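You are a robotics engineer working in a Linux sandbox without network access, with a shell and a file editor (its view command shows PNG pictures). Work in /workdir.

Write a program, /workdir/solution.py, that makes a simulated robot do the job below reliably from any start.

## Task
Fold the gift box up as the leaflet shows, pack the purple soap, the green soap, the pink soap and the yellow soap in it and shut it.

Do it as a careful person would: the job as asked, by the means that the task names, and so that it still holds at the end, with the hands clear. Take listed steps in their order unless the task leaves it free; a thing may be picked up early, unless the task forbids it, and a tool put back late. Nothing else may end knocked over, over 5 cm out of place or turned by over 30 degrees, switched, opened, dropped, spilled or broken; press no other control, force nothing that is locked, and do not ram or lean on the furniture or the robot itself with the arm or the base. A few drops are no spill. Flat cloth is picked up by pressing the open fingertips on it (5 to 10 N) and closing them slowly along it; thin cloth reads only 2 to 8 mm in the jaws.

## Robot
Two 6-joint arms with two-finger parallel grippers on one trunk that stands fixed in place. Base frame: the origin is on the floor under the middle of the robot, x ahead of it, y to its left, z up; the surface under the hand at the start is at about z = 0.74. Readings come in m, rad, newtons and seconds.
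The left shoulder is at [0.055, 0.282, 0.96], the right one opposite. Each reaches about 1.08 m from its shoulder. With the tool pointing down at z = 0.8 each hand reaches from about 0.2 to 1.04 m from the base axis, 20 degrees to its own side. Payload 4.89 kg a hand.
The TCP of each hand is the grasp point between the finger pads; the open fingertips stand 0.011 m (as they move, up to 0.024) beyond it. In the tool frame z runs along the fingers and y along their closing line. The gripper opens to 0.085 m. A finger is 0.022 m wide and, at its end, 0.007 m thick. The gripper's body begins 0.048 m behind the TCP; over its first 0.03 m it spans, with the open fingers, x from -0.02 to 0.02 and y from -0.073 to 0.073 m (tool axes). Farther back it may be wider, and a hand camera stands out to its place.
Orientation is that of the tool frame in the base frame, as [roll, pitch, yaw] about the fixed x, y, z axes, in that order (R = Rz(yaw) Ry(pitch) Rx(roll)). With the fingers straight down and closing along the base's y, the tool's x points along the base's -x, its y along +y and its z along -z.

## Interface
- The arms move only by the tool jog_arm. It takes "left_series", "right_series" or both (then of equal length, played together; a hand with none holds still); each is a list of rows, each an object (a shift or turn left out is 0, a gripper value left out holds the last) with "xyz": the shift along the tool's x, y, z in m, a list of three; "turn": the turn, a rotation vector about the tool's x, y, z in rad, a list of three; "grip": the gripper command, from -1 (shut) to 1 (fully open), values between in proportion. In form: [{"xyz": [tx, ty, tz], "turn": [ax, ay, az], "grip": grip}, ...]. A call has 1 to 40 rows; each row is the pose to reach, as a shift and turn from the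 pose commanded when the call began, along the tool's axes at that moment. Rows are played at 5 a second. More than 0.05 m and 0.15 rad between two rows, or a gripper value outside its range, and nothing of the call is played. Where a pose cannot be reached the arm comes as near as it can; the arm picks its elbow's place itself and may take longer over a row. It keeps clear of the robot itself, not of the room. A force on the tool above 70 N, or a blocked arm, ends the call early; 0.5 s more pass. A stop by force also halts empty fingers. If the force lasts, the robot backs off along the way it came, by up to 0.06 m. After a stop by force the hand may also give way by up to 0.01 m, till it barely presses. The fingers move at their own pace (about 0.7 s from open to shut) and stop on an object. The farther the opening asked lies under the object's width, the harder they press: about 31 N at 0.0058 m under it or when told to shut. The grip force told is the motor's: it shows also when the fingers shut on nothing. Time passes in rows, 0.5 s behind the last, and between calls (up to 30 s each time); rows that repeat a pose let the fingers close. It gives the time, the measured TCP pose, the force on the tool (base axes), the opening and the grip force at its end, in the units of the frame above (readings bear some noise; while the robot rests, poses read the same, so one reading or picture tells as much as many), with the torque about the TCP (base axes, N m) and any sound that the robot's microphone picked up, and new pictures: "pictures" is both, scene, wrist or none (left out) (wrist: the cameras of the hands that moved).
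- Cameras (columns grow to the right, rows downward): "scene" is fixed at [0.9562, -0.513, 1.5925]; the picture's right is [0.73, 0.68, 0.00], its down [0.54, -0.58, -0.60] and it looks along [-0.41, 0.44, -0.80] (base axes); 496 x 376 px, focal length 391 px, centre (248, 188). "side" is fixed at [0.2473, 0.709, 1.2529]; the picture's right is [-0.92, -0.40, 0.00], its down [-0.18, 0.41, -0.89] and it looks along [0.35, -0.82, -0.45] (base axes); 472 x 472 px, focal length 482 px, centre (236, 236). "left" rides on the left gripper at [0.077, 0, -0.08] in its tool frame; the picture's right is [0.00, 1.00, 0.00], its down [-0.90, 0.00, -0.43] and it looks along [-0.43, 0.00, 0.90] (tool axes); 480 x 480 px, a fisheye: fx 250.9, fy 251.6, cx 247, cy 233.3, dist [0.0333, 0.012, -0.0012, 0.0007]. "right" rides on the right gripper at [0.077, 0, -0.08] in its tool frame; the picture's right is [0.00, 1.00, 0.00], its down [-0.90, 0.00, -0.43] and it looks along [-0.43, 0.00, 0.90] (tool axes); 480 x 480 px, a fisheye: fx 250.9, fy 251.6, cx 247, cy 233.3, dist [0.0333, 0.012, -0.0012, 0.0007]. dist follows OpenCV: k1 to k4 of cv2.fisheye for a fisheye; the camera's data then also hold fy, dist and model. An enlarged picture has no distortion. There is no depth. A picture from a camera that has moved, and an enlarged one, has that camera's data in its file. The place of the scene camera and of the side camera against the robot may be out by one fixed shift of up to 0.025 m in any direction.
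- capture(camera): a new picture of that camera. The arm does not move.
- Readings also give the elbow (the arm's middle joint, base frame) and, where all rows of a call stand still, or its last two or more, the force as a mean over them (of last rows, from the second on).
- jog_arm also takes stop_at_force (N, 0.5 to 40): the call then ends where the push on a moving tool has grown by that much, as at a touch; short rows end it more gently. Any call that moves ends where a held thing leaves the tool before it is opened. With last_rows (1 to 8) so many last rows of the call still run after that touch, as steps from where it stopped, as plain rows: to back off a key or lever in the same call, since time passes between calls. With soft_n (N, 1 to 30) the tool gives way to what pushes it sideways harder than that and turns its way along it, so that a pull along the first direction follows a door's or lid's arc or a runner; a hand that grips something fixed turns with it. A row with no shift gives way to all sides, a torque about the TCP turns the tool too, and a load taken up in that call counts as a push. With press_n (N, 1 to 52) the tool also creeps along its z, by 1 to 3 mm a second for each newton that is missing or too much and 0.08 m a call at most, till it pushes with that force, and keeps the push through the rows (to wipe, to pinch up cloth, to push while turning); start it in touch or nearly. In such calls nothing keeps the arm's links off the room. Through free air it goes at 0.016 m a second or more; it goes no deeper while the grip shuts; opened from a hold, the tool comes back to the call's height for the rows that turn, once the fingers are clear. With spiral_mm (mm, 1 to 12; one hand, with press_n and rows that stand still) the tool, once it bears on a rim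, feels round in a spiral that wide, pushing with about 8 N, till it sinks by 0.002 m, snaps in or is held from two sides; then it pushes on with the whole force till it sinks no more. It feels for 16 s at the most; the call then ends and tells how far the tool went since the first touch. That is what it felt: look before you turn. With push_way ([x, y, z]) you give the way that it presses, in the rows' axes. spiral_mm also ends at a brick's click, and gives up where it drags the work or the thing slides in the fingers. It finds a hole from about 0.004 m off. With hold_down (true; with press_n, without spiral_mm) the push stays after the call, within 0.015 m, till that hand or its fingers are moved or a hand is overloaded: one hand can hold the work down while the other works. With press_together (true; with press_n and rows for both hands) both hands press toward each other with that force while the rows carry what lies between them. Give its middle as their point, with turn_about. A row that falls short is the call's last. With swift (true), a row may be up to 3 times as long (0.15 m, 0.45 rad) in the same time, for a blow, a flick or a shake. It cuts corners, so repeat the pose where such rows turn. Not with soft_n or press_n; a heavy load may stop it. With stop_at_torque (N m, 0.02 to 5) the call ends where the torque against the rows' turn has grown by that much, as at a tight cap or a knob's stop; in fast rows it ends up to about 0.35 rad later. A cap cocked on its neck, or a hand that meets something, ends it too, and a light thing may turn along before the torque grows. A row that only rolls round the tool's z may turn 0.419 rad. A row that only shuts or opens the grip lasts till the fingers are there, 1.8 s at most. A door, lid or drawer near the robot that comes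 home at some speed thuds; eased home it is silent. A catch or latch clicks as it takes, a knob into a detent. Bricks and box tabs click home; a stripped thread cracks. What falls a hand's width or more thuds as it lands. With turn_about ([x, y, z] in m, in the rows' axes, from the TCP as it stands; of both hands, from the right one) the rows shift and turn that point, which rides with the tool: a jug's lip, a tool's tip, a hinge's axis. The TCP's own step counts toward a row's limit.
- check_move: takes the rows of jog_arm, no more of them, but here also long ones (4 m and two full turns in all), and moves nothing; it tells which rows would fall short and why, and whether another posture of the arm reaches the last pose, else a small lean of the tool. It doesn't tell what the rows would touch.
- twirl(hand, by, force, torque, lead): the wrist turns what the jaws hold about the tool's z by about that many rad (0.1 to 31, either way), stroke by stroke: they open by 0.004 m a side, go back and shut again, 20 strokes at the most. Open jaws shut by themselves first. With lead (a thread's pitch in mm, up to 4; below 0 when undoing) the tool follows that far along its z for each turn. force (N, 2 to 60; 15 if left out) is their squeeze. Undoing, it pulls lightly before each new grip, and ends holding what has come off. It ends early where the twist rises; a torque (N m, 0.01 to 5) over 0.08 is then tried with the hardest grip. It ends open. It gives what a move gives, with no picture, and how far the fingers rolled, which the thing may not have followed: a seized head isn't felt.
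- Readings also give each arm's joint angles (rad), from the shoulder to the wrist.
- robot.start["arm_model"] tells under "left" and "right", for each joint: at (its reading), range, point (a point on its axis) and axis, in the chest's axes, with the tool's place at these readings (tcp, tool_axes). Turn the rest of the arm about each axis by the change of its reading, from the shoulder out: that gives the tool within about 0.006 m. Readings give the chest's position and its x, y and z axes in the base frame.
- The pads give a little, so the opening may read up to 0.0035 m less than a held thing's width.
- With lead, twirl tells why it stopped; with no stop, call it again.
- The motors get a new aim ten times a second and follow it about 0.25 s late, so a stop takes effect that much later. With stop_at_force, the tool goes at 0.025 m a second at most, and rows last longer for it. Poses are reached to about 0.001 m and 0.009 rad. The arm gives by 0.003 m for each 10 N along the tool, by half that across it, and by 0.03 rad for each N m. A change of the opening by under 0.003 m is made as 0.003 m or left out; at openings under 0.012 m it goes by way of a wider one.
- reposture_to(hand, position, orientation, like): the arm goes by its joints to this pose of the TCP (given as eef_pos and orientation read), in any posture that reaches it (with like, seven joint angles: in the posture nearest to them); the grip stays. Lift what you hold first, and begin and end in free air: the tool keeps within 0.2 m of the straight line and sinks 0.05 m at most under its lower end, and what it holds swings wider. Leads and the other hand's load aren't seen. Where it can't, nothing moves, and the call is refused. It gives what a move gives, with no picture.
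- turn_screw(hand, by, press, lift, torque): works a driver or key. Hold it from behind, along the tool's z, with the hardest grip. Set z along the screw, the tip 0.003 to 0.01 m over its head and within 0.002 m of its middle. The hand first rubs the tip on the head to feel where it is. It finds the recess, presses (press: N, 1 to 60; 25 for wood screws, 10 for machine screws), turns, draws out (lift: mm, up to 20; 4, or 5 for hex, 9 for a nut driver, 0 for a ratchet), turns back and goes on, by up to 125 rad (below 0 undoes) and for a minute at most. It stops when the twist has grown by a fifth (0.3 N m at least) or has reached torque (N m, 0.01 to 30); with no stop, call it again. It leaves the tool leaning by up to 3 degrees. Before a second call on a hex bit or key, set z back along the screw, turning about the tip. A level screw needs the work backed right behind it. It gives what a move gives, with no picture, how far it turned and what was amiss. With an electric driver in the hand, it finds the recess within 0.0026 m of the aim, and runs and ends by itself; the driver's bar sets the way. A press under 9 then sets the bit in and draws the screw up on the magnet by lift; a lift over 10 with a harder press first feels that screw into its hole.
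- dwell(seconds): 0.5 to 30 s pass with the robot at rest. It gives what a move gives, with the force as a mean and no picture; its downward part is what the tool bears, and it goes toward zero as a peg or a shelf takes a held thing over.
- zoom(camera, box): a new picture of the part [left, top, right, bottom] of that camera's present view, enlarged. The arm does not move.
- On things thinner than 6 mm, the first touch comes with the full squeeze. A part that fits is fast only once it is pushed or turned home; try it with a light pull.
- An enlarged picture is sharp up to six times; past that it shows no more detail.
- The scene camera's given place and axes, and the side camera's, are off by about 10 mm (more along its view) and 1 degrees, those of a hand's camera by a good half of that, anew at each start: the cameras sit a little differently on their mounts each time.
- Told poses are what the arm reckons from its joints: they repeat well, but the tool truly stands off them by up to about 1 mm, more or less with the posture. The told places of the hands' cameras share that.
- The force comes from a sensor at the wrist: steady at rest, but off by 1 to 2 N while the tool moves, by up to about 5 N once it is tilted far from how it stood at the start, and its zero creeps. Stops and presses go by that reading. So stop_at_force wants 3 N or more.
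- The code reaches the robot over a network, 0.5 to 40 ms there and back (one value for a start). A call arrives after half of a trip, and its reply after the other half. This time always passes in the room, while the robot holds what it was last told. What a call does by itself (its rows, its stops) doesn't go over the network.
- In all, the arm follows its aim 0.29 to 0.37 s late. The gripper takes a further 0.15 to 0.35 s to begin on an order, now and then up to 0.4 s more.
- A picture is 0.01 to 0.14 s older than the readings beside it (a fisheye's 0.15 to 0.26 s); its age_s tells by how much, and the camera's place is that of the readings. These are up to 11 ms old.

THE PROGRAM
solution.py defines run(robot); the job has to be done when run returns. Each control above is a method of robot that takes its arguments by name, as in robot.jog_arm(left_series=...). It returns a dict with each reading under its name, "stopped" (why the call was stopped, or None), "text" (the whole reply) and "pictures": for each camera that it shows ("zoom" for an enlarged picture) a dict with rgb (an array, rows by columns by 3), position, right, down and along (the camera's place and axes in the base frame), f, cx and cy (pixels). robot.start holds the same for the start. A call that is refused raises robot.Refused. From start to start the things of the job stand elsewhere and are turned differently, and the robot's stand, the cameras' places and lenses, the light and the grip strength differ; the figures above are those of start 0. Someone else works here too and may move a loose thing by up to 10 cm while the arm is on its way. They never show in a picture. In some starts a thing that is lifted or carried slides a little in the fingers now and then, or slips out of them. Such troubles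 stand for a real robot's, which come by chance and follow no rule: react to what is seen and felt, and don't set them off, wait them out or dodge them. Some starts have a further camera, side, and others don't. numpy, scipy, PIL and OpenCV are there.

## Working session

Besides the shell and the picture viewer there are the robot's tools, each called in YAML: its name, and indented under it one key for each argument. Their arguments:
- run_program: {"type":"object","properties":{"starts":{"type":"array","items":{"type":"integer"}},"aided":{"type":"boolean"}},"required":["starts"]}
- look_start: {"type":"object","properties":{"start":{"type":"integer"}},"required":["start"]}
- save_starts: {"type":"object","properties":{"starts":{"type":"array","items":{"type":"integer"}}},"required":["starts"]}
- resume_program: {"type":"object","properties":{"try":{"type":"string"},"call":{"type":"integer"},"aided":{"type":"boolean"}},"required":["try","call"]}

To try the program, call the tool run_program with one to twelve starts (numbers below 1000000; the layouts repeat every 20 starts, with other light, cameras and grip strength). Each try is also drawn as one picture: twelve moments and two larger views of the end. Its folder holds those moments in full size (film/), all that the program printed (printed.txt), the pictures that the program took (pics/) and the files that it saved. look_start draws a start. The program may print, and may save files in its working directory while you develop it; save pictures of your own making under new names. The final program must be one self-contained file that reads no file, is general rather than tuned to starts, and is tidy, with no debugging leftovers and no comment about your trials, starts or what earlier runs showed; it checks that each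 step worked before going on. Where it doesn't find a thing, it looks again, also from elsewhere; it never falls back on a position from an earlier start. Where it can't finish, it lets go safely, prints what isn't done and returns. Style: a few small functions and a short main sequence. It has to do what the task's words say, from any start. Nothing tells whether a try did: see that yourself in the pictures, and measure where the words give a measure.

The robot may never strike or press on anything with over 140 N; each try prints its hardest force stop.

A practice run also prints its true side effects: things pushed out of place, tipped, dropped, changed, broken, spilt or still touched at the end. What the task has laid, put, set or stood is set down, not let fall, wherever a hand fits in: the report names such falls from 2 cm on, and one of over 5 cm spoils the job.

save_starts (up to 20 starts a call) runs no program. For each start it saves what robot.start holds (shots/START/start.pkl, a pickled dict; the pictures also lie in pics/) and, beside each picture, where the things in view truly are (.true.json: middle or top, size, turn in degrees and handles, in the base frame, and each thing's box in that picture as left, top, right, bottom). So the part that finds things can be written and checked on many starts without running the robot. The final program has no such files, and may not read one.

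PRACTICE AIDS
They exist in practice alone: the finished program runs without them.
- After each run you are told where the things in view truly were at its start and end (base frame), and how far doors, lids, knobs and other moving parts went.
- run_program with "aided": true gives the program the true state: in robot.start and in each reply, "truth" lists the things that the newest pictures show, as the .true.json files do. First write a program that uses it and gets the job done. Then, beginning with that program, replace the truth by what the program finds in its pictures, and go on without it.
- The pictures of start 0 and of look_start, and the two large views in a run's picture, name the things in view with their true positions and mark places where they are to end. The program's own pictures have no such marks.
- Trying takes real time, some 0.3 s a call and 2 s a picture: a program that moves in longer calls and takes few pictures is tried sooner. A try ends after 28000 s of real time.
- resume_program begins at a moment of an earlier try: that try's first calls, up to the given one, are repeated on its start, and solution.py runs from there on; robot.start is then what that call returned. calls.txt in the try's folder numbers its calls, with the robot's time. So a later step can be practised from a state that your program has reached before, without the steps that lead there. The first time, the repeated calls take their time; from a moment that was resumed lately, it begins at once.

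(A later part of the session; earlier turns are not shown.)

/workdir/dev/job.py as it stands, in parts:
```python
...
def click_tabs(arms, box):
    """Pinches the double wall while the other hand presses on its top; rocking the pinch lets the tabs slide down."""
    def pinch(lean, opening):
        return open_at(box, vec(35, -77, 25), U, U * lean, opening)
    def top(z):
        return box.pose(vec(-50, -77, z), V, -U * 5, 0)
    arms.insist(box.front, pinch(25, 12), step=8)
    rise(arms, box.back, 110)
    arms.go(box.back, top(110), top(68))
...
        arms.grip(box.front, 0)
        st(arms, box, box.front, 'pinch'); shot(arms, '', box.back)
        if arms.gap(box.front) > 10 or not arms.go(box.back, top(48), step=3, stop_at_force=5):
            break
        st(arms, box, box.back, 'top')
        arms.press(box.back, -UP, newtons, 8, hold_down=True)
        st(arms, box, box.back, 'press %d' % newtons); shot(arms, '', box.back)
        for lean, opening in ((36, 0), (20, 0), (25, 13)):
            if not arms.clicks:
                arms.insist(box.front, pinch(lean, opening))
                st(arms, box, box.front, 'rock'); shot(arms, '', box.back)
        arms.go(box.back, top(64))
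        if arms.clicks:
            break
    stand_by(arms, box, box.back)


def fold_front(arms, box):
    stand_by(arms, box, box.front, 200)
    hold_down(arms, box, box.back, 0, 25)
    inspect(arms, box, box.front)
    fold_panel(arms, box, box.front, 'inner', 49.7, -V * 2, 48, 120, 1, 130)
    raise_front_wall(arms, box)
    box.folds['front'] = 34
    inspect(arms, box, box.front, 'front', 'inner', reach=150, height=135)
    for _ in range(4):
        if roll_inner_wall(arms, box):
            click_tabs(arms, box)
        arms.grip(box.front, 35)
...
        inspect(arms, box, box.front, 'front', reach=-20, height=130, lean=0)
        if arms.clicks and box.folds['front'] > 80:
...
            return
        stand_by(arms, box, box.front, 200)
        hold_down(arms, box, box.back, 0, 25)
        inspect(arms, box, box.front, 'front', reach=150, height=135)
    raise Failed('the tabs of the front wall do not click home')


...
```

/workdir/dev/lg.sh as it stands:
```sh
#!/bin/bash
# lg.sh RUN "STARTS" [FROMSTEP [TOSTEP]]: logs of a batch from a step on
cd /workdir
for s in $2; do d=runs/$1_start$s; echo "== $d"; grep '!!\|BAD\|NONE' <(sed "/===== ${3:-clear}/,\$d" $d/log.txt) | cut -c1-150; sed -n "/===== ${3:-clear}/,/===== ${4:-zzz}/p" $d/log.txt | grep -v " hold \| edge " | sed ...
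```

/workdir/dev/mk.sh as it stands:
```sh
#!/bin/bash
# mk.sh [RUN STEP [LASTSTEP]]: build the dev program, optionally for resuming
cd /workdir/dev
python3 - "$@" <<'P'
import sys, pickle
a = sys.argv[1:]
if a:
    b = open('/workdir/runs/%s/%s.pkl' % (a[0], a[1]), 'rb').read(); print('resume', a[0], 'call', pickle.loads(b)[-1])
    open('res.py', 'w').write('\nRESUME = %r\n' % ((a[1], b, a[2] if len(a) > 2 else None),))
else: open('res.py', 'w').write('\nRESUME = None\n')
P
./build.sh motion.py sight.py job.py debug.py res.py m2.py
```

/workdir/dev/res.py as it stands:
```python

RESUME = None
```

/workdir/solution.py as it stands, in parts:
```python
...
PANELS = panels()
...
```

resume_program:
  try: "037_start13"
  call: 186
  aided: true

```text
start 13: the program ran to its end; ended at 432 s after 78 calls; force stops 0; side effects: none; picture: runs/038_start13/film.png
truly, at the start (base frame, m): gift box middle [0.53, 0.02, 0.741], turned 54.0 degrees; soap middle [0.52, 0.468, 0.75], turned -168.0 degrees; gift box inside top [0.529, 0.021, 0.742], turned 54.0 degrees; soap middle [0.717, 0.227, 0.75], turned -18.0 degrees; soap middle [0.469, -0.269, 0.75], turned -96.0 degrees; soap middle [0.691, -0.404, 0.75], turned 127.0 degrees; gift box right back ear middle [0.51, 0.172, 0.741], turned to 0.0 degrees (shut 90.0, open 0.0); gift box right side middle [0.596, 0.111, 0.741], turned to -0.0 degrees (shut 90.0, open 0.0); gift box right lid wing middle [0.419, 0.228, 0.741], turned to 0.0 degrees (shut 90.0, open 0.0); gift box back wall middle [0.444, 0.082, 0.741], turned to -0.0 degrees (shut 90.0, open 0.0); gift box lid middle [0.362, 0.142, 0.741], turned to -0.0 degrees (shut 90.0, open 0.0); gift box right front ear middle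 [0.682, 0.048, 0.741], turned to -0.0 degrees (shut 90.0, open 0.0); gift box left front ear middle [0.551, -0.133, 0.741], turned to -0.0 degrees (shut 90.0, open 0.0); gift box front wall middle [0.616, -0.042, 0.741], turned to -0.0 degrees (shut 90.0, open 0.0); gift box left back ear middle [0.379, -0.009, 0.741], turned to 0.0 degrees (shut 90.0, open 0.0); gift box inner wall middle [0.661, -0.075, 0.741], turned to -0.0 degrees (shut 90.0, open 0.0)
truly, at the end (base frame, m): gift box middle [0.5, -0.032, 0.741], turned 0.0 degrees; soap middle [0.52, 0.468, 0.75], turned -168.0 degrees; gift box inside top [0.5, -0.031, 0.742], turned 0.0 degrees; soap middle [0.717, 0.227, 0.75], turned -18.0 degrees; soap middle [0.542, -0.323, 0.75], turned 180.0 degrees; soap middle [0.691, -0.404, 0.75], turned 127.0 degrees; gift box wall top middle [0.5, -0.11, 0.793], turned to 87.0 degrees (shut 90.0, open 0.0); gift box right back ear middle [0.559, 0.046, 0.767], turned to 87.7 degrees (shut 90.0, open 0.0); gift box left back ear middle [0.441, 0.046, 0.767], turned to 86.6 degrees (shut 90.0, open 0.0); gift box left side middle [0.414, -0.033, 0.767], turned to 89.2 degrees (shut 90.0, open 0.0); gift box right side middle [0.587, -0.032, 0.767], turned to 89.2 degrees (shut 90.0, open 0.0); gift box inner wall middle [0.5, -0.107, 0.768], turned to 92.2 degrees (shut 90.0, open 0.0); gift box lid flap middle [0.499, 0.273, 0.741], turned to 0.1 degrees (shut 90.0, open 0.0); gift box lid middle [0.5, 0.175, 0.741], turned to 0.0 degrees (shut 90.0, open 0.0); gift box front wall middle [0.5, -0.112, 0.767], turned to 89.5 degrees (shut 90.0, open 0.0); gift box left front ear middle [0.443, -0.11, 0.767], turned to 89.6 degrees (shut 90.0, open 0.0)
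truly, parts that move: gift box right back ear turns from 90 (shut) to 0 (open) degrees: 0 at the start, -4.3 to 150.8 on the way, 87.7 at the end; gift box right side turns from 90 (shut) to 0 (open) degrees: -0 at the start, -0 to 139.7 on the way, 89.2 at the end; gift box right lid wing turns from 90 (shut) to 0 (open) degrees: 0 at the start, 0 to 0.1 on the way, 0.1 at the end; gift box back wall turns from 90 (shut) to 0 (open) degrees: -0 at the start, -1.4 to 0.4 on the way, -0 at the end; gift box lid turns from 90 (shut) to 0 (open) degrees: -0 at the start, -0 to 0.1 on the way, 0 at the end; gift box right front ear turns from 90 (shut) to 0 (open) degrees: -0 at the start, -4.4 to 150.2 on the way, 89.6 at the end; gift box left front ear turns from 90 (shut) to 0 (open) degrees: -0 at the start, -7.9 to 153.2 on the way, 89.6 at the end; gift box front wall turns from 90 (shut) to 0 (open) degrees: -0 at the start, -0 to 90.5 on the way, 89.5 at the end
```

```bash
cd /workdir; dev/lg.sh 038 13 fold_front
```

```text
== runs/038_start13
#186 316 ===== fold_front
#193 326 v00 ok n201 m0.29 x14 (500 -32 90.4) err [0.2 0.1] 0.4 |
#203 344 v01 ok n200 m0.41 x40 (500 -32 90.3) err [-0.3 -1.4] 0.3 inner=24 | IW=20
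#205 352 over 120 r tip [-10.8 -134.2 29.3] F [0.7 -2.1 0.6] 0.0
#211 362 v02 ok n163 m0.34 x23 (501 -32 90.2) err [-0.5 -1.4] 0.2 inner=57 | IW=52 WT=3
#213 367 pinch r tip [0.2 -148. 27.7] F [2.4 3.6 -1.9] 2.0
#214 372 raised r tip [0.2 -85.9 79.5] F [2.2 -4.9 3.3] 2.0
#219 379 v03 ok n164 m0.26 x39 (501 -33 90.1) err [0.3 -1.9] 0.1 front=32 inner=54 | FW=31 IW=52 WT=3
#221 388 roll r tip [-1.1 -83.5 49.7] F [0.5 2. -1.7] 39.9
#222 388 shot FW=71 IW=84 WT=9 tilt 0
#223 389 roll r tip [0.3 -64.6 45.4] F [1.5 2.2 -1.5] 39.9
#224 389 shot FW=86 IW=84 WT=8 tilt 0
#225 391 roll r tip [-0. -64.3 41.1] F [1.8 1.9 -0.4] 35.3
#226 391 shot FW=88 IW=96 WT=11 tilt 0
#227 392 roll r tip [-0.5 -67.3 33.6] F [0.7 4. 1.2] 27.1
#228 392 shot FW=90 IW=119 WT=13 tilt 0
#229 394 !! stopped in row 4 (right hand): the held thing left the tool; the commanded pose is now the measured one
#230 396 !! stopped in row 3 (right hand): the held thing left the tool; the commanded pose is now the measured one
#231 397 roll r tip [-0. -71.7 30.2] F [-0.8 4. -0.7] 17.2
#232 397 shot FW=90 IW=124 WT=31 tilt 0
#233 398 roll r tip [-0. -76.2 26.7] F [-1.3 2.8 3. ] 13.2
#234 398 shot FW=90 IW=127 WT=44 tilt 0
#238 406 pinch r tip [35.7 -78.9 23.3] F [0.9 0.3 -0.1] 5.9
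#239 406 shot FW=90 IW=126 WT=53 tilt 0
#240 407 top l tip [-50.2 -77.4 56.2] F [0.6 0.8 1.6] 0.0
#241 410 press 26 l tip [-50.4 -77.9 55.1] F [5.3 4.4 25.7] 0.0
#242 410 shot FW=90 IW=124 WT=56 tilt 0
#243 411 rock r tip [34.9 -77.8 23.9] F [-2.7 -3.3 -0.7] 6.3
#244 411 shot FW=90 IW=119 WT=61 tilt 0
#245 413 rock r tip [35.7 -76.8 24.9] F [-1.5 -3.4 -2.4] 6.9
#246 413 shot FW=90 IW=118 WT=61 tilt 1
#247 414 rock r tip [35.2 -75.7 27.3] F [1.4 1.7 1.2] 12.9
#248 414 shot FW=89 IW=87 WT=83 tilt 1
#250 416 pinch r tip [35.1 -76.9 26.8] F [2.1 0. 1.8] 6.9
#251 416 shot FW=90 IW=108 WT=72 tilt 0
#252 417 top l tip [-50. -75.5 55. ] F [0.2 0.6 1.2] 0.0
#253 419 press 30 l tip [-50. -75.8 53.9] F [4.9 3.8 29.8] 0.0
#254 419 shot FW=90 IW=105 WT=76 tilt 0
#255 421 !! heard: click, click
#255 421 rock r tip [34.7 -77.1 26.4] F [-3.5 -2.4 3.2] 6.9
#256 421 shot FW=90 IW=92 WT=88 tilt 0
#264 432 v04 ok n172 m0.50 x1041 (503 -32 90.9) err [-3.1 -0.1] 0.7 front=89 | FW=90 IW=92 WT=87
```

```bash
cd /workdir; python3 - <<'P'
j=open('dev/job.py').read()
j=j.replace("for newtons in (26, 30, 34, 38):","for newtons in range(28, 40, 2):")
j=j.replace('''        box.folds.update(dict.fromkeys(('front', 'top', 'inner'), 90) if arms.clicks else dict(front=52, top=35, inner=72))
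''','''        tray = [name for name in PANELS if name in ('front', 'top', 'inner') or name[0] in ('side', 'ear')]
        box.folds.update(dict.fromkeys(tray, 90) if arms.clicks else dict(front=52, top=35, inner=72))
''')
j=j.replace('''            box.folds.update({name: 90 for name in PANELS if name == 'front' or name[0] in ('side', 'ear')})
''','''            box.folds['front'] = 90
''')
open('dev/job.py','w').write(j)
P
dev/mk.sh; grep -n "range(28" solution.py; sed -n '/^def fold_front/,/^def behind/p' dev/job.py
```

```text
799:    for newtons in range(28, 40, 2):
def fold_front(arms, box):
    stand_by(arms, box, box.front, 200)
    hold_down(arms, box, box.back, 0, 25)
    inspect(arms, box, box.front)
    fold_panel(arms, box, box.front, 'inner', 49.7, -V * 2, 48, 120, 1, 130)
    raise_front_wall(arms, box)
    box.folds['front'] = 34
    inspect(arms, box, box.front, 'front', 'inner', reach=150, height=135)
    for _ in range(4):
        if roll_inner_wall(arms, box):
            click_tabs(arms, box)
        arms.grip(box.front, 35)
        tray = [name for name in PANELS if name in ('front', 'top', 'inner') or name[0] in ('side', 'ear')]
        box.folds.update(dict.fromkeys(tray, 90) if arms.clicks else dict(front=52, top=35, inner=72))
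        inspect(arms, box, box.front, 'front', reach=-20, height=130, lean=0)
        if arms.clicks and box.folds['front'] > 80:
            box.folds['front'] = 90
            return
        stand_by(arms, box, box.front, 200)
        hold_down(arms, box, box.back, 0, 25)
        inspect(arms, box, box.front, 'front', reach=150, height=135)
    raise Failed('the tabs of the front wall do not click home')


def behind_lid(box, wall, lid, reach):
```

run_program:
  starts: [0,1,3,5,6,8,9,16]
  aided: true

```text
start 0: the program ran to its end; ended at 883 s after 497 calls; force stops 0; side effects: none; picture: runs/039_start0/film.png
truly, at the start (base frame, m): gift box middle [0.705, 0.029, 0.741], turned 169.0 degrees; soap middle [0.741, 0.244, 0.751], turned -89.0 degrees; gift box inside top [0.705, 0.028, 0.742], turned 169.0 degrees; soap middle [0.641, 0.303, 0.75], turned 74.0 degrees; soap middle [0.685, -0.409, 0.75], turned -104.0 degrees; soap middle [0.524, -0.423, 0.75], turned 95.0 degrees; gift box lid flap middle [0.647, -0.271, 0.741], turned to 0.0 degrees (shut 90.0, open 0.0); gift box lid middle [0.666, -0.175, 0.741], turned to 0.0 degrees (shut 90.0, open 0.0); gift box right lid wing middle [0.564, -0.159, 0.741], turned to 0.0 degrees (shut 90.0, open 0.0); gift box left lid wing middle [0.766, -0.198, 0.741], turned to 0.0 degrees (shut 90.0, open 0.0); gift box right front ear middle [0.615, 0.155, 0.741], turned to -0.0 degrees (shut 90.0, open 0.0); gift box back wall middle [0.685, -0.074, 0.741], turned to 0.0 degrees (shut 90.0, open 0.0); gift box inner wall middle [0.736, 0.189, 0.741], turned to -0.0 degrees (shut 90.0, open 0.0); gift box right back ear middle [0.575, -0.053, 0.741], turned to 0.0 degrees (shut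 90.0, open 0.0); gift box wall top middle [0.73, 0.161, 0.741], turned to -0.0 degrees (shut 90.0, open 0.0); gift box front wall middle [0.725, 0.133, 0.741], turned to -0.0 degrees (shut 90.0, open 0.0)
truly, at the end (base frame, m): gift box middle [0.594, 0.035, 0.741], turned -180.0 degrees; soap middle [0.563, 0.068, 0.752], turned -90.0 degrees; gift box inside top [0.594, 0.034, 0.742], turned -180.0 degrees; soap middle [0.624, 0.068, 0.752], turned -90.0 degrees; soap middle [0.562, 0.003, 0.752], turned -90.0 degrees; soap middle [0.624, 0.004, 0.752], turned -90.0 degrees; gift box wall top middle [0.594, 0.113, 0.793], turned to 86.6 degrees (shut 90.0, open 0.0); gift box lid flap middle [0.594, 0.107, 0.772], turned to 87.9 degrees (shut 90.0, open 0.0); gift box front wall middle [0.594, 0.115, 0.767], turned to 89.5 degrees (shut 90.0, open 0.0); gift box inner wall middle [0.594, 0.11, 0.768], turned to 92.6 degrees (shut 90.0, open 0.0); gift box right front ear middle [0.537, 0.112, 0.767], turned to 89.6 degrees (shut 90.0, open 0.0); gift box left front ear middle [0.651, 0.113, 0.767], turned to 89.6 degrees (shut 90.0, open 0.0); gift box lid middle [0.594, 0.03, 0.794], turned to 91.8 degrees (shut 90.0, open 0.0); gift box right lid wing middle [0.514, 0.033, 0.773], turned to 95.4 degrees (shut 90.0, open 0.0); gift box left lid wing middle [0.675, 0.034, 0.773], turned to 95.5 degrees (shut 90.0, open 0.0); gift box right side middle [0.508, 0.035, 0.767], turned to 89.2 degrees (shut 90.0, open 0.0)
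truly, parts that move: gift box lid flap turns from 90 (shut) to 0 (open) degrees: 0 at the start, 0 to 101.9 on the way, 87.9 at the end; gift box lid turns from 90 (shut) to 0 (open) degrees: 0 at the start, 0 to 91.8 on the way, 91.8 at the end; gift box right lid wing turns from 90 (shut) to 0 (open) degrees: 0 at the start, 0 to 160.6 on the way, 95.4 at the end; gift box left lid wing turns from 90 (shut) to 0 (open) degrees: 0 at the start, 0 to 160.7 on the way, 95.5 at the end; gift box right front ear turns from 90 (shut) to 0 (open) degrees: -0 at the start, -7.4 to 149.8 on the way, 89.6 at the end; gift box back wall turns from 90 (shut) to 0 (open) degrees: 0 at the start, -1.2 to 90.5 on the way, 87.7 at the end; gift box inner wall turns from 90 (shut) to 0 (open) degrees: -0 at the start, -0 to 128.7 on the way, 92.6 at the end; gift box right back ear turns from 90 (shut) to 0 (open) degrees: 0 at the start, -7.3 to 152.4 on the way, 89.5 at the end

start 1: the program ran to its end; ended at 813 s after 447 calls; force stops 0; side effects: none; picture: runs/039_start1/film.png
truly, at the start (base frame, m): gift box middle [0.516, 0.111, 0.741], turned 150.0 degrees; soap middle [0.635, 0.443, 0.75], turned -146.0 degrees; gift box inside top [0.516, 0.11, 0.742], turned 150.0 degrees; soap middle [0.54, 0.403, 0.75], turned 40.0 degrees; soap middle [0.457, -0.368, 0.75], turned 91.0 degrees; soap middle [0.696, -0.231, 0.75], turned -153.0 degrees; gift box inner wall middle [0.597, 0.251, 0.741], turned to -0.0 degrees (shut 90.0, open 0.0); gift box right front ear middle [0.472, 0.258, 0.741], turned to -0.0 degrees (shut 90.0, open 0.0); gift box wall top middle [0.583, 0.227, 0.741], turned to -0.0 degrees (shut 90.0, open 0.0); gift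 box front wall middle [0.569, 0.202, 0.741], turned to -0.0 degrees (shut 90.0, open 0.0); gift box left lid wing middle [0.501, -0.124, 0.741], turned to 0.0 degrees (shut 90.0, open 0.0); gift box left back ear middle [0.561, -0.036, 0.741], turned to 0.0 degrees (shut 90.0, open 0.0); gift box right side middle [0.419, 0.166, 0.741], turned to -0.0 degrees (shut 90.0, open 0.0); gift box left front ear middle [0.666, 0.148, 0.741], turned to -0.0 degrees (shut 90.0, open 0.0); gift box lid middle [0.413, -0.07, 0.741], turned to 0.0 degrees (shut 90.0, open 0.0); gift box left side middle [0.614, 0.055, 0.741], turned to -0.0 degrees (shut 90.0, open 0.0)
truly, at the end (base frame, m): gift box middle [0.494, 0.033, 0.741], turned 180.0 degrees; soap middle [0.464, 0.065, 0.752], turned 89.0 degrees; gift box inside top [0.494, 0.031, 0.742], turned 180.0 degrees; soap middle [0.525, 0.065, 0.752], turned -91.0 degrees; soap middle [0.463, -0.001, 0.752], turned -90.0 degrees; soap middle [0.525, -0.001, 0.752], turned -90.0 degrees; gift box wall top middle [0.495, 0.11, 0.793], turned to 86.4 degrees (shut 90.0, open 0.0); gift box lid flap middle [0.495, 0.104, 0.772], turned to 88.0 degrees (shut 90.0, open 0.0); gift box front wall middle [0.495, 0.112, 0.767], turned to 89.5 degrees (shut 90.0, open 0.0); gift box inner wall middle [0.495, 0.107, 0.768], turned to 92.8 degrees (shut 90.0, open 0.0); gift box right front ear middle [0.438, 0.11, 0.767], turned to 89.6 degrees (shut 90.0, open 0.0); gift box left front ear middle [0.552, 0.11, 0.767], turned to 89.6 degrees (shut 90.0, open 0.0); gift box lid middle [0.494, 0.027, 0.794], turned to 91.8 degrees (shut 90.0, open 0.0); gift box right lid wing middle [0.414, 0.031, 0.773], turned to 95.9 degrees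 (shut 90.0, open 0.0); gift box left lid wing middle [0.575, 0.03, 0.773], turned to 95.4 degrees (shut 90.0, open 0.0); gift box right side middle [0.408, 0.033, 0.767], turned to 89.2 degrees (shut 90.0, open 0.0)
truly, parts that move: gift box inner wall turns from 90 (shut) to 0 (open) degrees: -0 at the start, -0 to 127.3 on the way, 92.8 at the end; gift box right front ear turns from 90 (shut) to 0 (open) degrees: -0 at the start, -10.3 to 151.1 on the way, 89.6 at the end; gift box wall top turns from 90 (shut) to 0 (open) degrees: -0 at the start, -0 to 88 on the way, 86.4 at the end; gift box front wall turns from 90 (shut) to 0 (open) degrees: -0 at the start, -0 to 90.5 on the way, 89.5 at the end; gift box left lid wing turns from 90 (shut) to 0 (open) degrees: 0 at the start, 0 to 160.5 on the way, 95.4 at the end; gift box left back ear turns from 90 (shut) to 0 (open) degrees: 0 at the start, -7.3 to 152.2 on the way, 89.5 at the end; gift box right side turns from 90 (shut) to 0 (open) degrees: -0 at the start, -0 to 142.7 on the way, 89.2 at the end; gift box left front ear turns from 90 (shut) to 0 (open) degrees: -0 at the start, -7.3 to 152.6 on the way, 89.6 at the end

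start 3: the program ran to its end; ended at 847 s after 479 calls; force stops 0; side effects: none; picture: runs/039_start3/film.png
truly, at the start (base frame, m): gift box middle [0.588, 0.044, 0.741], turned 147.0 degrees; soap middle [0.5, 0.293, 0.75], turned 121.0 degrees; gift box inside top [0.588, 0.043, 0.742], turned 147.0 degrees; soap middle [0.624, 0.39, 0.75], turned 126.0 degrees; soap middle [0.608, -0.473, 0.75], turned 128.0 degrees; soap middle [0.678, -0.387, 0.75], turned 98.0 degrees; gift box right front ear middle [0.552, 0.194, 0.741], turned to -0.0 degrees (shut 90.0, open 0.0); gift box left lid wing middle [0.561, -0.189, 0.741], turned to 0.0 degrees (shut 90.0, open 0.0); gift box front wall middle [0.645, 0.133, 0.741], turned to -0.0 degrees (shut 90.0, open 0.0); gift box wall top middle [0.661, 0.157, 0.741], turned to -0.0 degrees (shut 90.0, open 0.0); gift box right side middle [0.494, 0.105, 0.741], turned to 0.0 degrees (shut 90.0, open 0.0); gift box inner wall middle [0.676, 0.181, 0.741], turned to -0.0 degrees (shut 90.0, open 0.0); gift box lid flap middle [0.423, -0.213, 0.741], turned to 0.0 degrees (shut 90.0, open 0.0); gift box lid middle [0.476, -0.131, 0.741], turned to -0.0 degrees (shut 90.0, open 0.0); gift box left back ear middle [0.626, -0.105, 0.741], turned to 0.0 degrees (shut 90.0, open 0.0); gift box left front ear middle [0.74, 0.073, 0.741], turned to -0.0 degrees (shut 90.0, open 0.0)
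truly, at the end (base frame, m): gift box middle [0.606, 0.032, 0.741], turned 179.0 degrees; soap middle [0.576, 0.066, 0.752], turned 89.0 degrees; gift box inside top [0.606, 0.031, 0.742], turned 179.0 degrees; soap middle [0.637, 0.065, 0.752], turned 89.0 degrees; soap middle [0.574, 0.0, 0.752], turned -91.0 degrees; soap middle [0.637, 0.0, 0.752], turned -91.0 degrees; gift box wall top middle [0.607, 0.11, 0.793], turned to 86.4 degrees (shut 90.0, open 0.0); gift box lid flap middle [0.607, 0.104, 0.772], turned to 87.8 degrees (shut 90.0, open 0.0); gift box front wall middle [0.607, 0.112, 0.767], turned to 89.5 degrees (shut 90.0, open 0.0); gift box inner wall middle [0.607, 0.107, 0.768], turned to 92.8 degrees (shut 90.0, open 0.0); gift box left front ear middle [0.664, 0.109, 0.767], turned to 89.6 degrees (shut 90.0, open 0.0); gift box right front ear middle [0.55, 0.11, 0.767], turned to 89.6 degrees (shut 90.0, open 0.0); gift box lid middle [0.606, 0.027, 0.793], turned to 91.9 degrees (shut 90.0, open 0.0); gift box left lid wing middle [0.687, 0.03, 0.773], turned to 94.4 degrees (shut 90.0, open 0.0); gift box right lid wing middle [0.526, 0.031, 0.773], turned to 95.4 degrees (shut 90.0, open 0.0); gift box left side middle [0.693, 0.031, 0.767], turned to 89.2 degrees (shut 90.0, open 0.0)
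truly, parts that move: gift box right front ear turns from 90 (shut) to 0 (open) degrees: -0 at the start, -9.2 to 150.6 on the way, 89.6 at the end; gift box left lid wing turns from 90 (shut) to 0 (open) degrees: 0 at the start, 0 to 158.7 on the way, 94.4 at the end; gift box front wall turns from 90 (shut) to 0 (open) degrees: -0 at the start, -0 to 90.5 on the way, 89.5 at the end; gift box wall top turns from 90 (shut) to 0 (open) degrees: -0 at the start, -0 to 88 on the way, 86.4 at the end; gift box right side turns from 90 (shut) to 0 (open) degrees: 0 at the start, 0 to 142.2 on the way, 89.2 at the end; gift box inner wall turns from 90 (shut) to 0 (open) degrees: -0 at the start, -0 to 126.9 on the way, 92.8 at the end; gift box lid flap turns from 90 (shut) to 0 (open) degrees: 0 at the start, 0 to 103.8 on the way, 87.8 at the end; gift box lid turns from 90 (shut) to 0 (open) degrees: -0 at the start, -0 to 91.9 on the way, 91.9 at the end

start 5: the program ran to its end; ended at 826 s after 456 calls; force stops 0; side effects: none; picture: runs/039_start5/film.png
truly, at the start (base frame, m): gift box middle [0.601, 0.114, 0.741], turned -173.0 degrees; soap middle [0.574, 0.324, 0.751], turned -156.0 degrees; gift box inside top [0.602, 0.113, 0.742], turned -173.0 degrees; soap middle [0.626, 0.455, 0.75], turned -124.0 degrees; soap middle [0.616, -0.363, 0.75], turned -60.0 degrees; soap middle [0.727, -0.472, 0.75], turned -10.0 degrees; gift box inner wall middle [0.582, 0.275, 0.741], turned to -0.0 degrees (shut 90.0, open 0.0); gift box wall top middle [0.585, 0.247, 0.741], turned to -0.0 degrees (shut 90.0, open 0.0); gift box lid flap middle [0.638, -0.189, 0.741], turned to 0.0 degrees (shut 90.0, open 0.0); gift box front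 wall middle [0.589, 0.219, 0.741], turned to -0.0 degrees (shut 90.0, open 0.0); gift box left front ear middle [0.7, 0.233, 0.741], turned to -0.0 degrees (shut 90.0, open 0.0); gift box lid middle [0.626, -0.092, 0.741], turned to -0.0 degrees (shut 90.0, open 0.0); gift box right lid wing middle [0.525, -0.108, 0.741], turned to 0.0 degrees (shut 90.0, open 0.0); gift box right front ear middle [0.478, 0.207, 0.741], turned to -0.0 degrees (shut 90.0, open 0.0); gift box left lid wing middle [0.729, -0.083, 0.741], turned to 0.0 degrees (shut 90.0, open 0.0); gift box left side middle [0.713, 0.128, 0.741], turned to -0.0 degrees (shut 90.0, open 0.0)
truly, at the end (base frame, m): gift box middle [0.593, 0.027, 0.741], turned -179.0 degrees; soap middle [0.559, 0.056, 0.752], turned 91.0 degrees; gift box inside top [0.593, 0.025, 0.742], turned -179.0 degrees; soap middle [0.621, 0.057, 0.752], turned 91.0 degrees; soap middle [0.561, -0.009, 0.752], turned 91.0 degrees; soap middle [0.623, -0.007, 0.752], turned 91.0 degrees; gift box wall top middle [0.591, 0.104, 0.793], turned to 86.6 degrees (shut 90.0, open 0.0); gift box front wall middle [0.591, 0.106, 0.767], turned to 89.5 degrees (shut 90.0, open 0.0); gift box lid flap middle [0.591, 0.098, 0.771], turned to 87.6 degrees (shut 90.0, open 0.0); gift box inner wall middle [0.591, 0.101, 0.768], turned to 92.6 degrees (shut 90.0, open 0.0); gift box right front ear middle [0.534, 0.103, 0.767], turned to 89.6 degrees (shut 90.0, open 0.0); gift box left front ear middle [0.648, 0.105, 0.767], turned to 89.6 degrees (shut 90.0, open 0.0); gift box lid middle [0.593, 0.021, 0.793], turned to 92.2 degrees (shut 90.0, open 0.0); gift box right lid wing middle [0.512, 0.023, 0.773], turned to 94.8 degrees (shut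 90.0, open 0.0); gift box left lid wing middle [0.673, 0.026, 0.773], turned to 95.0 degrees (shut 90.0, open 0.0); gift box right side middle [0.506, 0.025, 0.767], turned to 89.2 degrees (shut 90.0, open 0.0)
truly, parts that move: gift box inner wall turns from 90 (shut) to 0 (open) degrees: -0 at the start, -0 to 127.1 on the way, 92.6 at the end; gift box wall top turns from 90 (shut) to 0 (open) degrees: -0 at the start, -0 to 88.3 on the way, 86.6 at the end; gift box lid flap turns from 90 (shut) to 0 (open) degrees: 0 at the start, 0 to 105.5 on the way, 87.6 at the end; gift box front wall turns from 90 (shut) to 0 (open) degrees: -0 at the start, -0 to 90.5 on the way, 89.5 at the end; gift box left front ear turns from 90 (shut) to 0 (open) degrees: -0 at the start, -7.2 to 152.6 on the way, 89.6 at the end; gift box lid turns from 90 (shut) to 0 (open) degrees: -0 at the start, -0 to 92.2 on the way, 92.2 at the end; gift box right lid wing turns from 90 (shut) to 0 (open) degrees: 0 at the start, 0 to 159.4 on the way, 94.8 at the end; gift box right front ear turns from 90 (shut) to 0 (open) degrees: -0 at the start, -7 to 152.4 on the way, 89.6 at the end

start 6: the program ran to its end; ended at 876 s after 505 calls; force stops 0; side effects: none; picture: runs/039_start6/film.png
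truly, at the start (base frame, m): gift box middle [0.525, -0.095, 0.741], turned -146.0 degrees; soap middle [0.632, 0.165, 0.75], turned 39.0 degrees; gift box inside top [0.526, -0.096, 0.742], turned -146.0 degrees; soap middle [0.438, 0.219, 0.75], turned -90.0 degrees; soap middle [0.583, -0.522, 0.75], turned -119.0 degrees; soap middle [0.401, -0.365, 0.75], turned -26.0 degrees; gift box lid flap middle [0.696, -0.349, 0.741], turned to 0.0 degrees (shut 90.0, open 0.0); gift box left front ear middle [0.558, 0.055, 0.741], turned to -0.0 degrees (shut 90.0, open 0.0); gift box right lid wing middle [0.558, -0.328, 0.741], turned to 0.0 degrees (shut 90.0, open 0.0); gift box lid middle [0.641, -0.268, 0.741], turned to 0.0 degrees (shut 90.0, open 0.0); gift box inner wall middle [0.434, 0.039, 0.741], turned to -0.0 degrees (shut 90.0, open 0.0); gift box wall top middle [0.45, 0.016, 0.741], turned to -0.0 degrees (shut 90.0, open 0.0); gift box front wall middle [0.466, -0.008, 0.741], turned to -0.0 degrees (shut 90.0, open 0.0); gift box left side middle [0.618, -0.033, 0.741], turned to -0.0 degrees (shut 90.0, open 0.0); gift box left lid wing middle [0.728, -0.213, 0.741], turned to 0.0 degrees (shut 90.0, open 0.0); gift box back wall middle [0.584, -0.183, 0.741], turned to -0.0 degrees (shut 90.0, open 0.0)
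truly, at the end (base frame, m): gift box middle [0.477, 0.031, 0.741], turned -179.0 degrees; soap middle [0.444, 0.063, 0.752], turned -89.0 degrees; gift box inside top [0.477, 0.029, 0.742], turned -179.0 degrees; soap middle [0.506, 0.064, 0.752], turned -88.0 degrees; soap middle [0.445, -0.004, 0.752], turned -88.0 degrees; soap middle [0.508, -0.002, 0.752], turned 92.0 degrees; gift box wall top middle [0.476, 0.108, 0.793], turned to 86.5 degrees (shut 90.0, open 0.0); gift box front wall middle [0.476, 0.11, 0.767], turned to 89.5 degrees (shut 90.0, open 0.0); gift box lid flap middle [0.476, 0.102, 0.772], turned to 87.7 degrees (shut 90.0, open 0.0); gift box inner wall middle [0.476, 0.105, 0.768], turned to 92.7 degrees (shut 90.0, open 0.0); gift box right front ear middle [0.418, 0.107, 0.767], turned to 89.6 degrees (shut 90.0, open 0.0); gift box left front ear middle [0.533, 0.109, 0.767], turned to 89.6 degrees (shut 90.0, open 0.0); gift box lid middle [0.477, 0.025, 0.793], turned to 92.1 degrees (shut 90.0, open 0.0); gift box right lid wing middle [0.396, 0.027, 0.773], turned to 94.4 degrees (shut 90.0, open 0.0); gift box left lid wing middle [0.558, 0.03, 0.773], turned to 95.3 degrees (shut 90.0, open 0.0); gift box right side middle [0.391, 0.029, 0.767], turned to 89.2 degrees (shut 90.0, open 0.0)
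truly, parts that move: gift box lid flap turns from 90 (shut) to 0 (open) degrees: 0 at the start, 0 to 105.8 on the way, 87.7 at the end; gift box left front ear turns from 90 (shut) to 0 (open) degrees: -0 at the start, -6.2 to 149.6 on the way, 89.6 at the end; gift box right lid wing turns from 90 (shut) to 0 (open) degrees: 0 at the start, 0 to 158.7 on the way, 94.4 at the end; gift box lid turns from 90 (shut) to 0 (open) degrees: 0 at the start, 0 to 92.1 on the way, 92.1 at the end; gift box inner wall turns from 90 (shut) to 0 (open) degrees: -0 at the start, -0 to 127.7 on the way, 92.7 at the end; gift box wall top turns from 90 (shut) to 0 (open) degrees: -0 at the start, -0.6 to 88.2 on the way, 86.5 at the end; gift box front wall turns from 90 (shut) to 0 (open) degrees: -0 at the start, -0 to 90.5 on the way, 89.5 at the end; gift box left side turns from 90 (shut) to 0 (open) degrees: -0 at the start, -0 to 140.7 on the way, 89.2 at the end

start 8: the program ran to its end; ended at 824 s after 462 calls; force stops 0; side effects: none; picture: runs/039_start8/film.png
truly, at the start (base frame, m): gift box middle [0.706, 0.11, 0.741], turned 153.0 degrees; soap middle [0.798, 0.413, 0.75], turned -76.0 degrees; gift box inside top [0.705, 0.109, 0.742], turned 153.0 degrees; soap middle [0.613, 0.416, 0.75], turned 33.0 degrees; soap middle [0.735, -0.404, 0.75], turned 74.0 degrees; soap middle [0.673, -0.303, 0.75], turned 163.0 degrees; gift box lid flap middle [0.566, -0.162, 0.741], turned to 0.0 degrees (shut 90.0, open 0.0); gift box left lid wing middle [0.701, -0.125, 0.741], turned to 0.0 degrees (shut 90.0, open 0.0); gift box lid middle [0.611, -0.075, 0.741], turned to 0.0 degrees (shut 90.0, open 0.0); gift box right front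 ear middle [0.655, 0.255, 0.741], turned to -0.0 degrees (shut 90.0, open 0.0); gift box inner wall middle [0.78, 0.254, 0.741], turned to -0.0 degrees (shut 90.0, open 0.0); gift box wall top middle [0.767, 0.229, 0.741], turned to -0.0 degrees (shut 90.0, open 0.0); gift box right lid wing middle [0.518, -0.031, 0.741], turned to 0.0 degrees (shut 90.0, open 0.0); gift box front wall middle [0.754, 0.204, 0.741], turned to -0.0 degrees (shut 90.0, open 0.0); gift box back wall middle [0.657, 0.016, 0.741], turned to -0.0 degrees (shut 90.0, open 0.0); gift box left back ear middle [0.757, -0.035, 0.741], turned to 0.0 degrees (shut 90.0, open 0.0)
truly, at the end (base frame, m): gift box middle [0.702, 0.029, 0.741], turned 179.0 degrees; soap middle [0.671, 0.061, 0.752], turned -91.0 degrees; gift box inside top [0.702, 0.028, 0.742], turned 179.0 degrees; soap middle [0.734, 0.061, 0.752], turned -91.0 degrees; soap middle [0.671, -0.005, 0.752], turned 89.0 degrees; soap middle [0.733, -0.006, 0.752], turned -91.0 degrees; gift box wall top middle [0.703, 0.107, 0.793], turned to 88.9 degrees (shut 90.0, open 0.0); gift box front wall middle [0.703, 0.109, 0.767], turned to 89.5 degrees (shut 90.0, open 0.0); gift box lid flap middle [0.703, 0.1, 0.771], turned to 87.6 degrees (shut 90.0, open 0.0); gift box inner wall middle [0.703, 0.104, 0.767], turned to 90.3 degrees (shut 90.0, open 0.0); gift box left front ear middle [0.76, 0.106, 0.767], turned to 89.6 degrees (shut 90.0, open 0.0); gift box right front ear middle [0.646, 0.107, 0.767], turned to 89.6 degrees (shut 90.0, open 0.0); gift box lid middle [0.702, 0.023, 0.793], turned to 92.2 degrees (shut 90.0, open 0.0); gift box left lid wing middle [0.783, 0.026, 0.773], turned to 94.4 degrees (shut 90.0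, open 0.0); gift box right lid wing middle [0.621, 0.028, 0.773], turned to 94.1 degrees (shut 90.0, open 0.0); gift box left side middle [0.788, 0.028, 0.767], turned to 89.2 degrees (shut 90.0, open 0.0)
truly, parts that move: gift box lid flap turns from 90 (shut) to 0 (open) degrees: 0 at the start, -0.8 to 102.7 on the way, 87.6 at the end; gift box left lid wing turns from 90 (shut) to 0 (open) degrees: 0 at the start, 0 to 159.1 on the way, 94.4 at the end; gift box lid turns from 90 (shut) to 0 (open) degrees: 0 at the start, 0 to 92.2 on the way, 92.2 at the end; gift box right front ear turns from 90 (shut) to 0 (open) degrees: -0 at the start, -5.7 to 152.3 on the way, 89.6 at the end; gift box inner wall turns from 90 (shut) to 0 (open) degrees: -0 at the start, -0 to 127 on the way, 90.3 at the end; gift box wall top turns from 90 (shut) to 0 (open) degrees: -0 at the start, -0 to 89.9 on the way, 88.9 at the end; gift box right lid wing turns from 90 (shut) to 0 (open) degrees: 0 at the start, 0 to 158.1 on the way, 94.1 at the end; gift box front wall turns from 90 (shut) to 0 (open) degrees: -0 at the start, -0 to 90.5 on the way, 89.5 at the end

start 9: the program ran to its end; ended at 830 s after 461 calls; force stops 0; side effects: none; picture: runs/039_start9/film.png
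truly, at the start (base frame, m): gift box middle [0.747, 0.013, 0.741], turned 153.0 degrees; soap middle [0.866, 0.205, 0.75], turned -126.0 degrees; gift box inside top [0.746, 0.012, 0.742], turned 153.0 degrees; soap middle [0.61, 0.43, 0.75], turned -10.0 degrees; soap middle [0.744, -0.386, 0.75], turned -111.0 degrees; soap middle [0.764, -0.494, 0.75], turned -46.0 degrees; gift box lid flap middle [0.608, -0.259, 0.741], turned to 0.0 degrees (shut 90.0, open 0.0); gift box right lid wing middle [0.559, -0.128, 0.741], turned to 0.0 degrees (shut 90.0, open 0.0); gift box lid middle [0.652, -0.172, 0.741], turned to 0.0 degrees (shut 90.0, open 0.0); gift box left lid wing middle [0.742, -0.222, 0.741], turned to 0.0 degrees (shut 90.0, open 0.0); gift box right front ear middle [0.696, 0.159, 0.741], turned to -0.0 degrees (shut 90.0, open 0.0); gift box back wall middle [0.699, -0.081, 0.741], turned to -0.0 degrees (shut 90.0, open 0.0); gift box right back ear middle [0.6, -0.03, 0.741], turned to 0.0 degrees (shut 90.0, open 0.0); gift box right side middle [0.647, 0.064, 0.741], turned to -0.0 degrees (shut 90.0, open 0.0); gift box left back ear middle [0.799, -0.131, 0.741], turned to 0.0 degrees (shut 90.0, open 0.0); gift box front wall middle [0.795, 0.107, 0.741], turned to -0.0 degrees (shut 90.0, open 0.0)
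truly, at the end (base frame, m): gift box middle [0.644, 0.036, 0.741], turned 179.0 degrees; soap middle [0.61, 0.067, 0.752], turned 90.0 degrees; gift box inside top [0.644, 0.034, 0.742], turned 179.0 degrees; soap middle [0.672, 0.068, 0.752], turned -91.0 degrees; soap middle [0.61, 0.004, 0.752], turned -91.0 degrees; soap middle [0.672, 0.003, 0.752], turned 90.0 degrees; gift box wall top middle [0.645, 0.113, 0.793], turned to 86.9 degrees (shut 90.0, open 0.0); gift box front wall middle [0.645, 0.115, 0.767], turned to 89.5 degrees (shut 90.0, open 0.0); gift box lid flap middle [0.645, 0.107, 0.772], turned to 87.7 degrees (shut 90.0, open 0.0); gift box inner wall middle [0.645, 0.11, 0.768], turned to 92.3 degrees (shut 90.0, open 0.0); gift box right front ear middle [0.588, 0.114, 0.767], turned to 89.6 degrees (shut 90.0, open 0.0); gift box left front ear middle [0.702, 0.112, 0.767], turned to 89.6 degrees (shut 90.0, open 0.0); gift box lid middle [0.644, 0.03, 0.793], turned to 92.1 degrees (shut 90.0, open 0.0); gift box right lid wing middle [0.563, 0.035, 0.773], turned to 95.4 degrees (shut 90.0, open 0.0); gift box left lid wing middle [0.724, 0.033, 0.773], turned to 96.5 degrees (shut 90.0, open 0.0); gift box right side middle [0.557, 0.037, 0.767], turned to 89.2 degrees (shut 90.0, open 0.0)
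truly, parts that move: gift box lid flap turns from 90 (shut) to 0 (open) degrees: 0 at the start, 0 to 103.7 on the way, 87.7 at the end; gift box right lid wing turns from 90 (shut) to 0 (open) degrees: 0 at the start, 0 to 160.5 on the way, 95.4 at the end; gift box lid turns from 90 (shut) to 0 (open) degrees: 0 at the start, 0 to 92.1 on the way, 92.1 at the end; gift box left lid wing turns from 90 (shut) to 0 (open) degrees: 0 at the start, 0 to 162.5 on the way, 96.5 at the end; gift box right front ear turns from 90 (shut) to 0 (open) degrees: -0 at the start, -5.4 to 153.5 on the way, 89.6 at the end; gift box back wall turns from 90 (shut) to 0 (open) degrees: -0 at the start, -1.8 to 90.5 on the way, 87.7 at the end; gift box right back ear turns from 90 (shut) to 0 (open) degrees: 0 at the start, -5.4 to 153.6 on the way, 89.5 at the end; gift box right side turns from 90 (shut) to 0 (open) degrees: -0 at the start, -0 to 140.3 on the way, 89.2 at the end

start 16: the program ran to its end; ended at 762 s after 457 calls; force stops 0; side effects: none; picture: runs/039_start16/film.png
truly, at the start (base frame, m): gift box middle [0.737, -0.055, 0.741], turned 4.0 degrees; soap middle [0.558, 0.41, 0.75], turned 168.0 degrees; gift box inside top [0.737, -0.053, 0.742], turned 4.0 degrees; soap middle [0.758, 0.335, 0.75], turned -174.0 degrees; soap middle [0.869, -0.374, 0.75], turned 76.0 degrees; soap middle [0.718, -0.386, 0.75], turned 155.0 degrees; gift box left front ear middle [0.632, -0.168, 0.741], turned to -0.0 degrees (shut 90.0, open 0.0); gift box inner wall middle [0.748, -0.216, 0.741], turned to -0.0 degrees (shut 90.0, open 0.0); gift box wall top middle [0.746, -0.188, 0.741], turned to -0.0 degrees (shut 90.0, open 0.0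); gift box front wall middle [0.744, -0.16, 0.741], turned to -0.0 degrees (shut 90.0, open 0.0); gift box left side middle [0.625, -0.062, 0.741], turned to -0.0 degrees (shut 90.0, open 0.0); gift box left lid wing middle [0.62, 0.149, 0.741], turned to 0.0 degrees (shut 90.0, open 0.0); gift box left back ear middle [0.618, 0.043, 0.741], turned to 0.0 degrees (shut 90.0, open 0.0); gift box right front ear middle [0.855, -0.153, 0.741], turned to -0.0 degrees (shut 90.0, open 0.0); gift box lid middle [0.723, 0.153, 0.741], turned to 0.0 degrees (shut 90.0, open 0.0); gift box lid flap middle [0.716, 0.25, 0.741], turned to 0.0 degrees (shut 90.0, open 0.0)
truly, at the end (base frame, m): gift box middle [0.647, -0.029, 0.741], turned 1.0 degrees; soap middle [0.616, -0.068, 0.752], turned 91.0 degrees; gift box inside top [0.647, -0.028, 0.742], turned 1.0 degrees; soap middle [0.679, -0.065, 0.752], turned 91.0 degrees; soap middle [0.614, 0.007, 0.752], turned 92.0 degrees; soap middle [0.652, -0.147, 0.75], turned 87.0 degrees; gift box lid flap middle [0.643, 0.222, 0.873], turned to 55.2 degrees (shut 90.0, open 0.0); gift box wall top middle [0.649, -0.107, 0.793], turned to 87.2 degrees (shut 90.0, open 0.0); gift box front wall middle [0.649, -0.109, 0.767], turned to 89.5 degrees (shut 90.0, open 0.0); gift box inner wall middle [0.649, -0.104, 0.768], turned to 92.0 degrees (shut 90.0, open 0.0); gift box right front ear middle [0.706, -0.106, 0.767], turned to 89.6 degrees (shut 90.0, open 0.0); gift box left front ear middle [0.592, -0.108, 0.767], turned to 89.6 degrees (shut 90.0, open 0.0); gift box right side middle [0.734, -0.028, 0.767], turned to 89.1 degrees (shut 90.0, open 0.0); gift box left side middle [0.561, -0.031, 0.767], turned to 89.1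 degrees (shut 90.0, open 0.0); gift box lid middle [0.644, 0.159, 0.809], turned to 4.5 degrees (shut 90.0, open 0.0); gift box left lid wing middle [0.563, 0.149, 0.828], turned to 94.7 degrees (shut 90.0, open 0.0)
truly, parts that move: gift box left front ear turns from 90 (shut) to 0 (open) degrees: -0 at the start, -4.6 to 154.2 on the way, 89.6 at the end; gift box inner wall turns from 90 (shut) to 0 (open) degrees: -0 at the start, -0 to 127 on the way, 92 at the end; gift box wall top turns from 90 (shut) to 0 (open) degrees: -0 at the start, -0.5 to 88.7 on the way, 87.2 at the end; gift box front wall turns from 90 (shut) to 0 (open) degrees: -0 at the start, -0 to 90.5 on the way, 89.5 at the end; gift box left side turns from 90 (shut) to 0 (open) degrees: -0 at the start, -0 to 139.9 on the way, 89.1 at the end; gift box left lid wing turns from 90 (shut) to 0 (open) degrees: 0 at the start, 0 to 159.5 on the way, 94.7 at the end; gift box left back ear turns from 90 (shut) to 0 (open) degrees: 0 at the start, -4.6 to 153.1 on the way, 88.6 at the end; gift box right front ear turns from 90 (shut) to 0 (open) degrees: -0 at the start, -8.7 to 149.3 on the way, 89.6 at the end
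```

```bash
cd /workdir; cp dev/job.py dev/job_039.py; dev/lg.sh 039 16 pack | grep -v "held thing.*zzz" | tail -32; for s in 0 1 3 5 6 8 9; do echo "== $s"; grep -n 'BAD\|NONE\|CAUGHT\|BLOCKED\|FAILED\|force\|short' runs/039_start$s/log.txt | cut -c1-130; grep -c ' press ' runs/039_start$s/log.txt; grep 'heard' runs/039_start$s/log.txt | cut -c1-100; sed -n '/===== pack/,$p' runs/039_start$s/log.txt | grep 'left the tool' | cut -c1-60; done
```

```text
#235 398       !! heard: click, click
#328 581 v31 BAD n62 m0.26 x858 (646 -31 91.1) err [  0.9 -11. ] 0.0 tilt 27 flap=56 | BW=27 FW=90? IW=92 LBE=89 LFE=90? LLW=95 LS=89 flap=55 RBE=88 R
#340 595 ===== pack
#346 605 v34 purple (555 407) w42 r0.6 err [-3.4 -2.8] 1 z10 tilt 0
#349 607 v35 purple (555 408) w42 r0.7 err [-3.3 -1.8] -0 z10 tilt 0
#360 627 v36 purple (615 -70) w42 r0.3 err [-1.1 -1.5] 1 z12 tilt 0
#360 627 packed purple [32. -37.8 0. ] BW=29 FW=90 IW=92 LLW=95? lid=4? flap=55? RLW=96? WT=87
#367 640 v37 green (761 404) w42 r0.6 err [-2.3 -2.2] -1 z10 tilt 0
#378 660 v38 green (677 -66) w42 r0.5 err [-2.3 -1.3] 0 z12 tilt 0
#378 660 packed green [-29.8 -35.9 0. ] BW=29 FW=90 IW=92 LLW=95? lid=4? flap=55? RLW=96? WT=87
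#384 670 v39 pink (866 -374) w42 r0.6 err [-3.4 0.4] -2 z10 tilt 0
#387 674 v40 pink (867 -376) w42 r0.6 err [-1.5 -2.4] -1 z10 tilt 0
#398 691 v41 pink (613 6) w42 r0.3 err [-0.7 -0.8] 1 z12 tilt 0
#398 691 packed pink [32.1 38. 0. ] BW=29 FW=90 IW=92 LLW=95 lid=4? flap=55? RLW=96? WT=87
#404 700 v42 yellow (716 -386) w42 r0.5 err [-2.3 -0. ] 1 z10 tilt 0
#407 703 v43 yellow (716 -385) w42 r0.4 err [-1.6 0.9] 1 z10 tilt 0
#412 714 !! stopped in row 24 (right hand): the held thing left the tool; the commanded pose is now the measured one
#414 716 v44 yellow (649 -151) w42 r0.6 err [-0.6 -0.6] 1 z10 tilt 0
#414 716 packed yellow [-0.8 -119.5 0. ] BW=29 FW=90 IW=92 LLW=95? lid=4? flap=55? RLW=96? WT=87
#419 721 v45 yellow NONE r7.2
#422 724 packed yellow [0.6 -114.9 0. ] BW=29? FW=90 IW=92 LLW=95 lid=4 flap=55 RLW=96? WT=87
#427 729 v46 yellow (648 -150) w42 r0.3 err [-2.4 0.3] 1 z10 tilt 0
#430 733 v47 yellow (650 -149) w42 r1.1 err [0.2 0.9] 1 z10 tilt 0
#436 745 !! stopped in row 6 (right hand): the held thing left the tool; the commanded pose is now the measured one
#438 746 v48 yellow (651 -149) w42 r0.7 err [-0.9 -2. ] -0 z10 tilt 0
#438 746 packed yellow [-2.5 -118. 0. ] BW=29? FW=90 IW=92 LLW=95? lid=4? flap=55 RLW=96? WT=87
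#443 752 v49 yellow NONE r6.9
#446 755 packed yellow [-3.4 -115. 0. ] BW=29? FW=90 IW=92 LLW=95 lid=4 flap=55 RLW=96? WT=87
#451 759 v50 yellow NONE r8.0
#454 762 packed yellow [-3.5 -111. 0. ] BW=29? FW=90 IW=92 LLW=95 lid=4 flap=55 RLW=96? WT=87
#454 762 FAILED the yellow soap is not in the box
#457 762 shot failed BW=29? FW=90 IW=92 LLW=95 lid=4 flap=55 RLW=96? WT=87 tilt 0
== 0
2
#269 466       !! heard: click, click
#382 681       !! stopped in row 3 (left hand): the held thi
== 1
2
#242 422       !! heard: click, click
== 3
2
#265 450       !! heard: click, click
== 5
2
#253 438       !! heard: click, click
== 6
2
#307 501       !! heard: click, click
== 8
2
#237 404       !! heard: click, click
== 9
2
#262 448       !! heard: click, click
```

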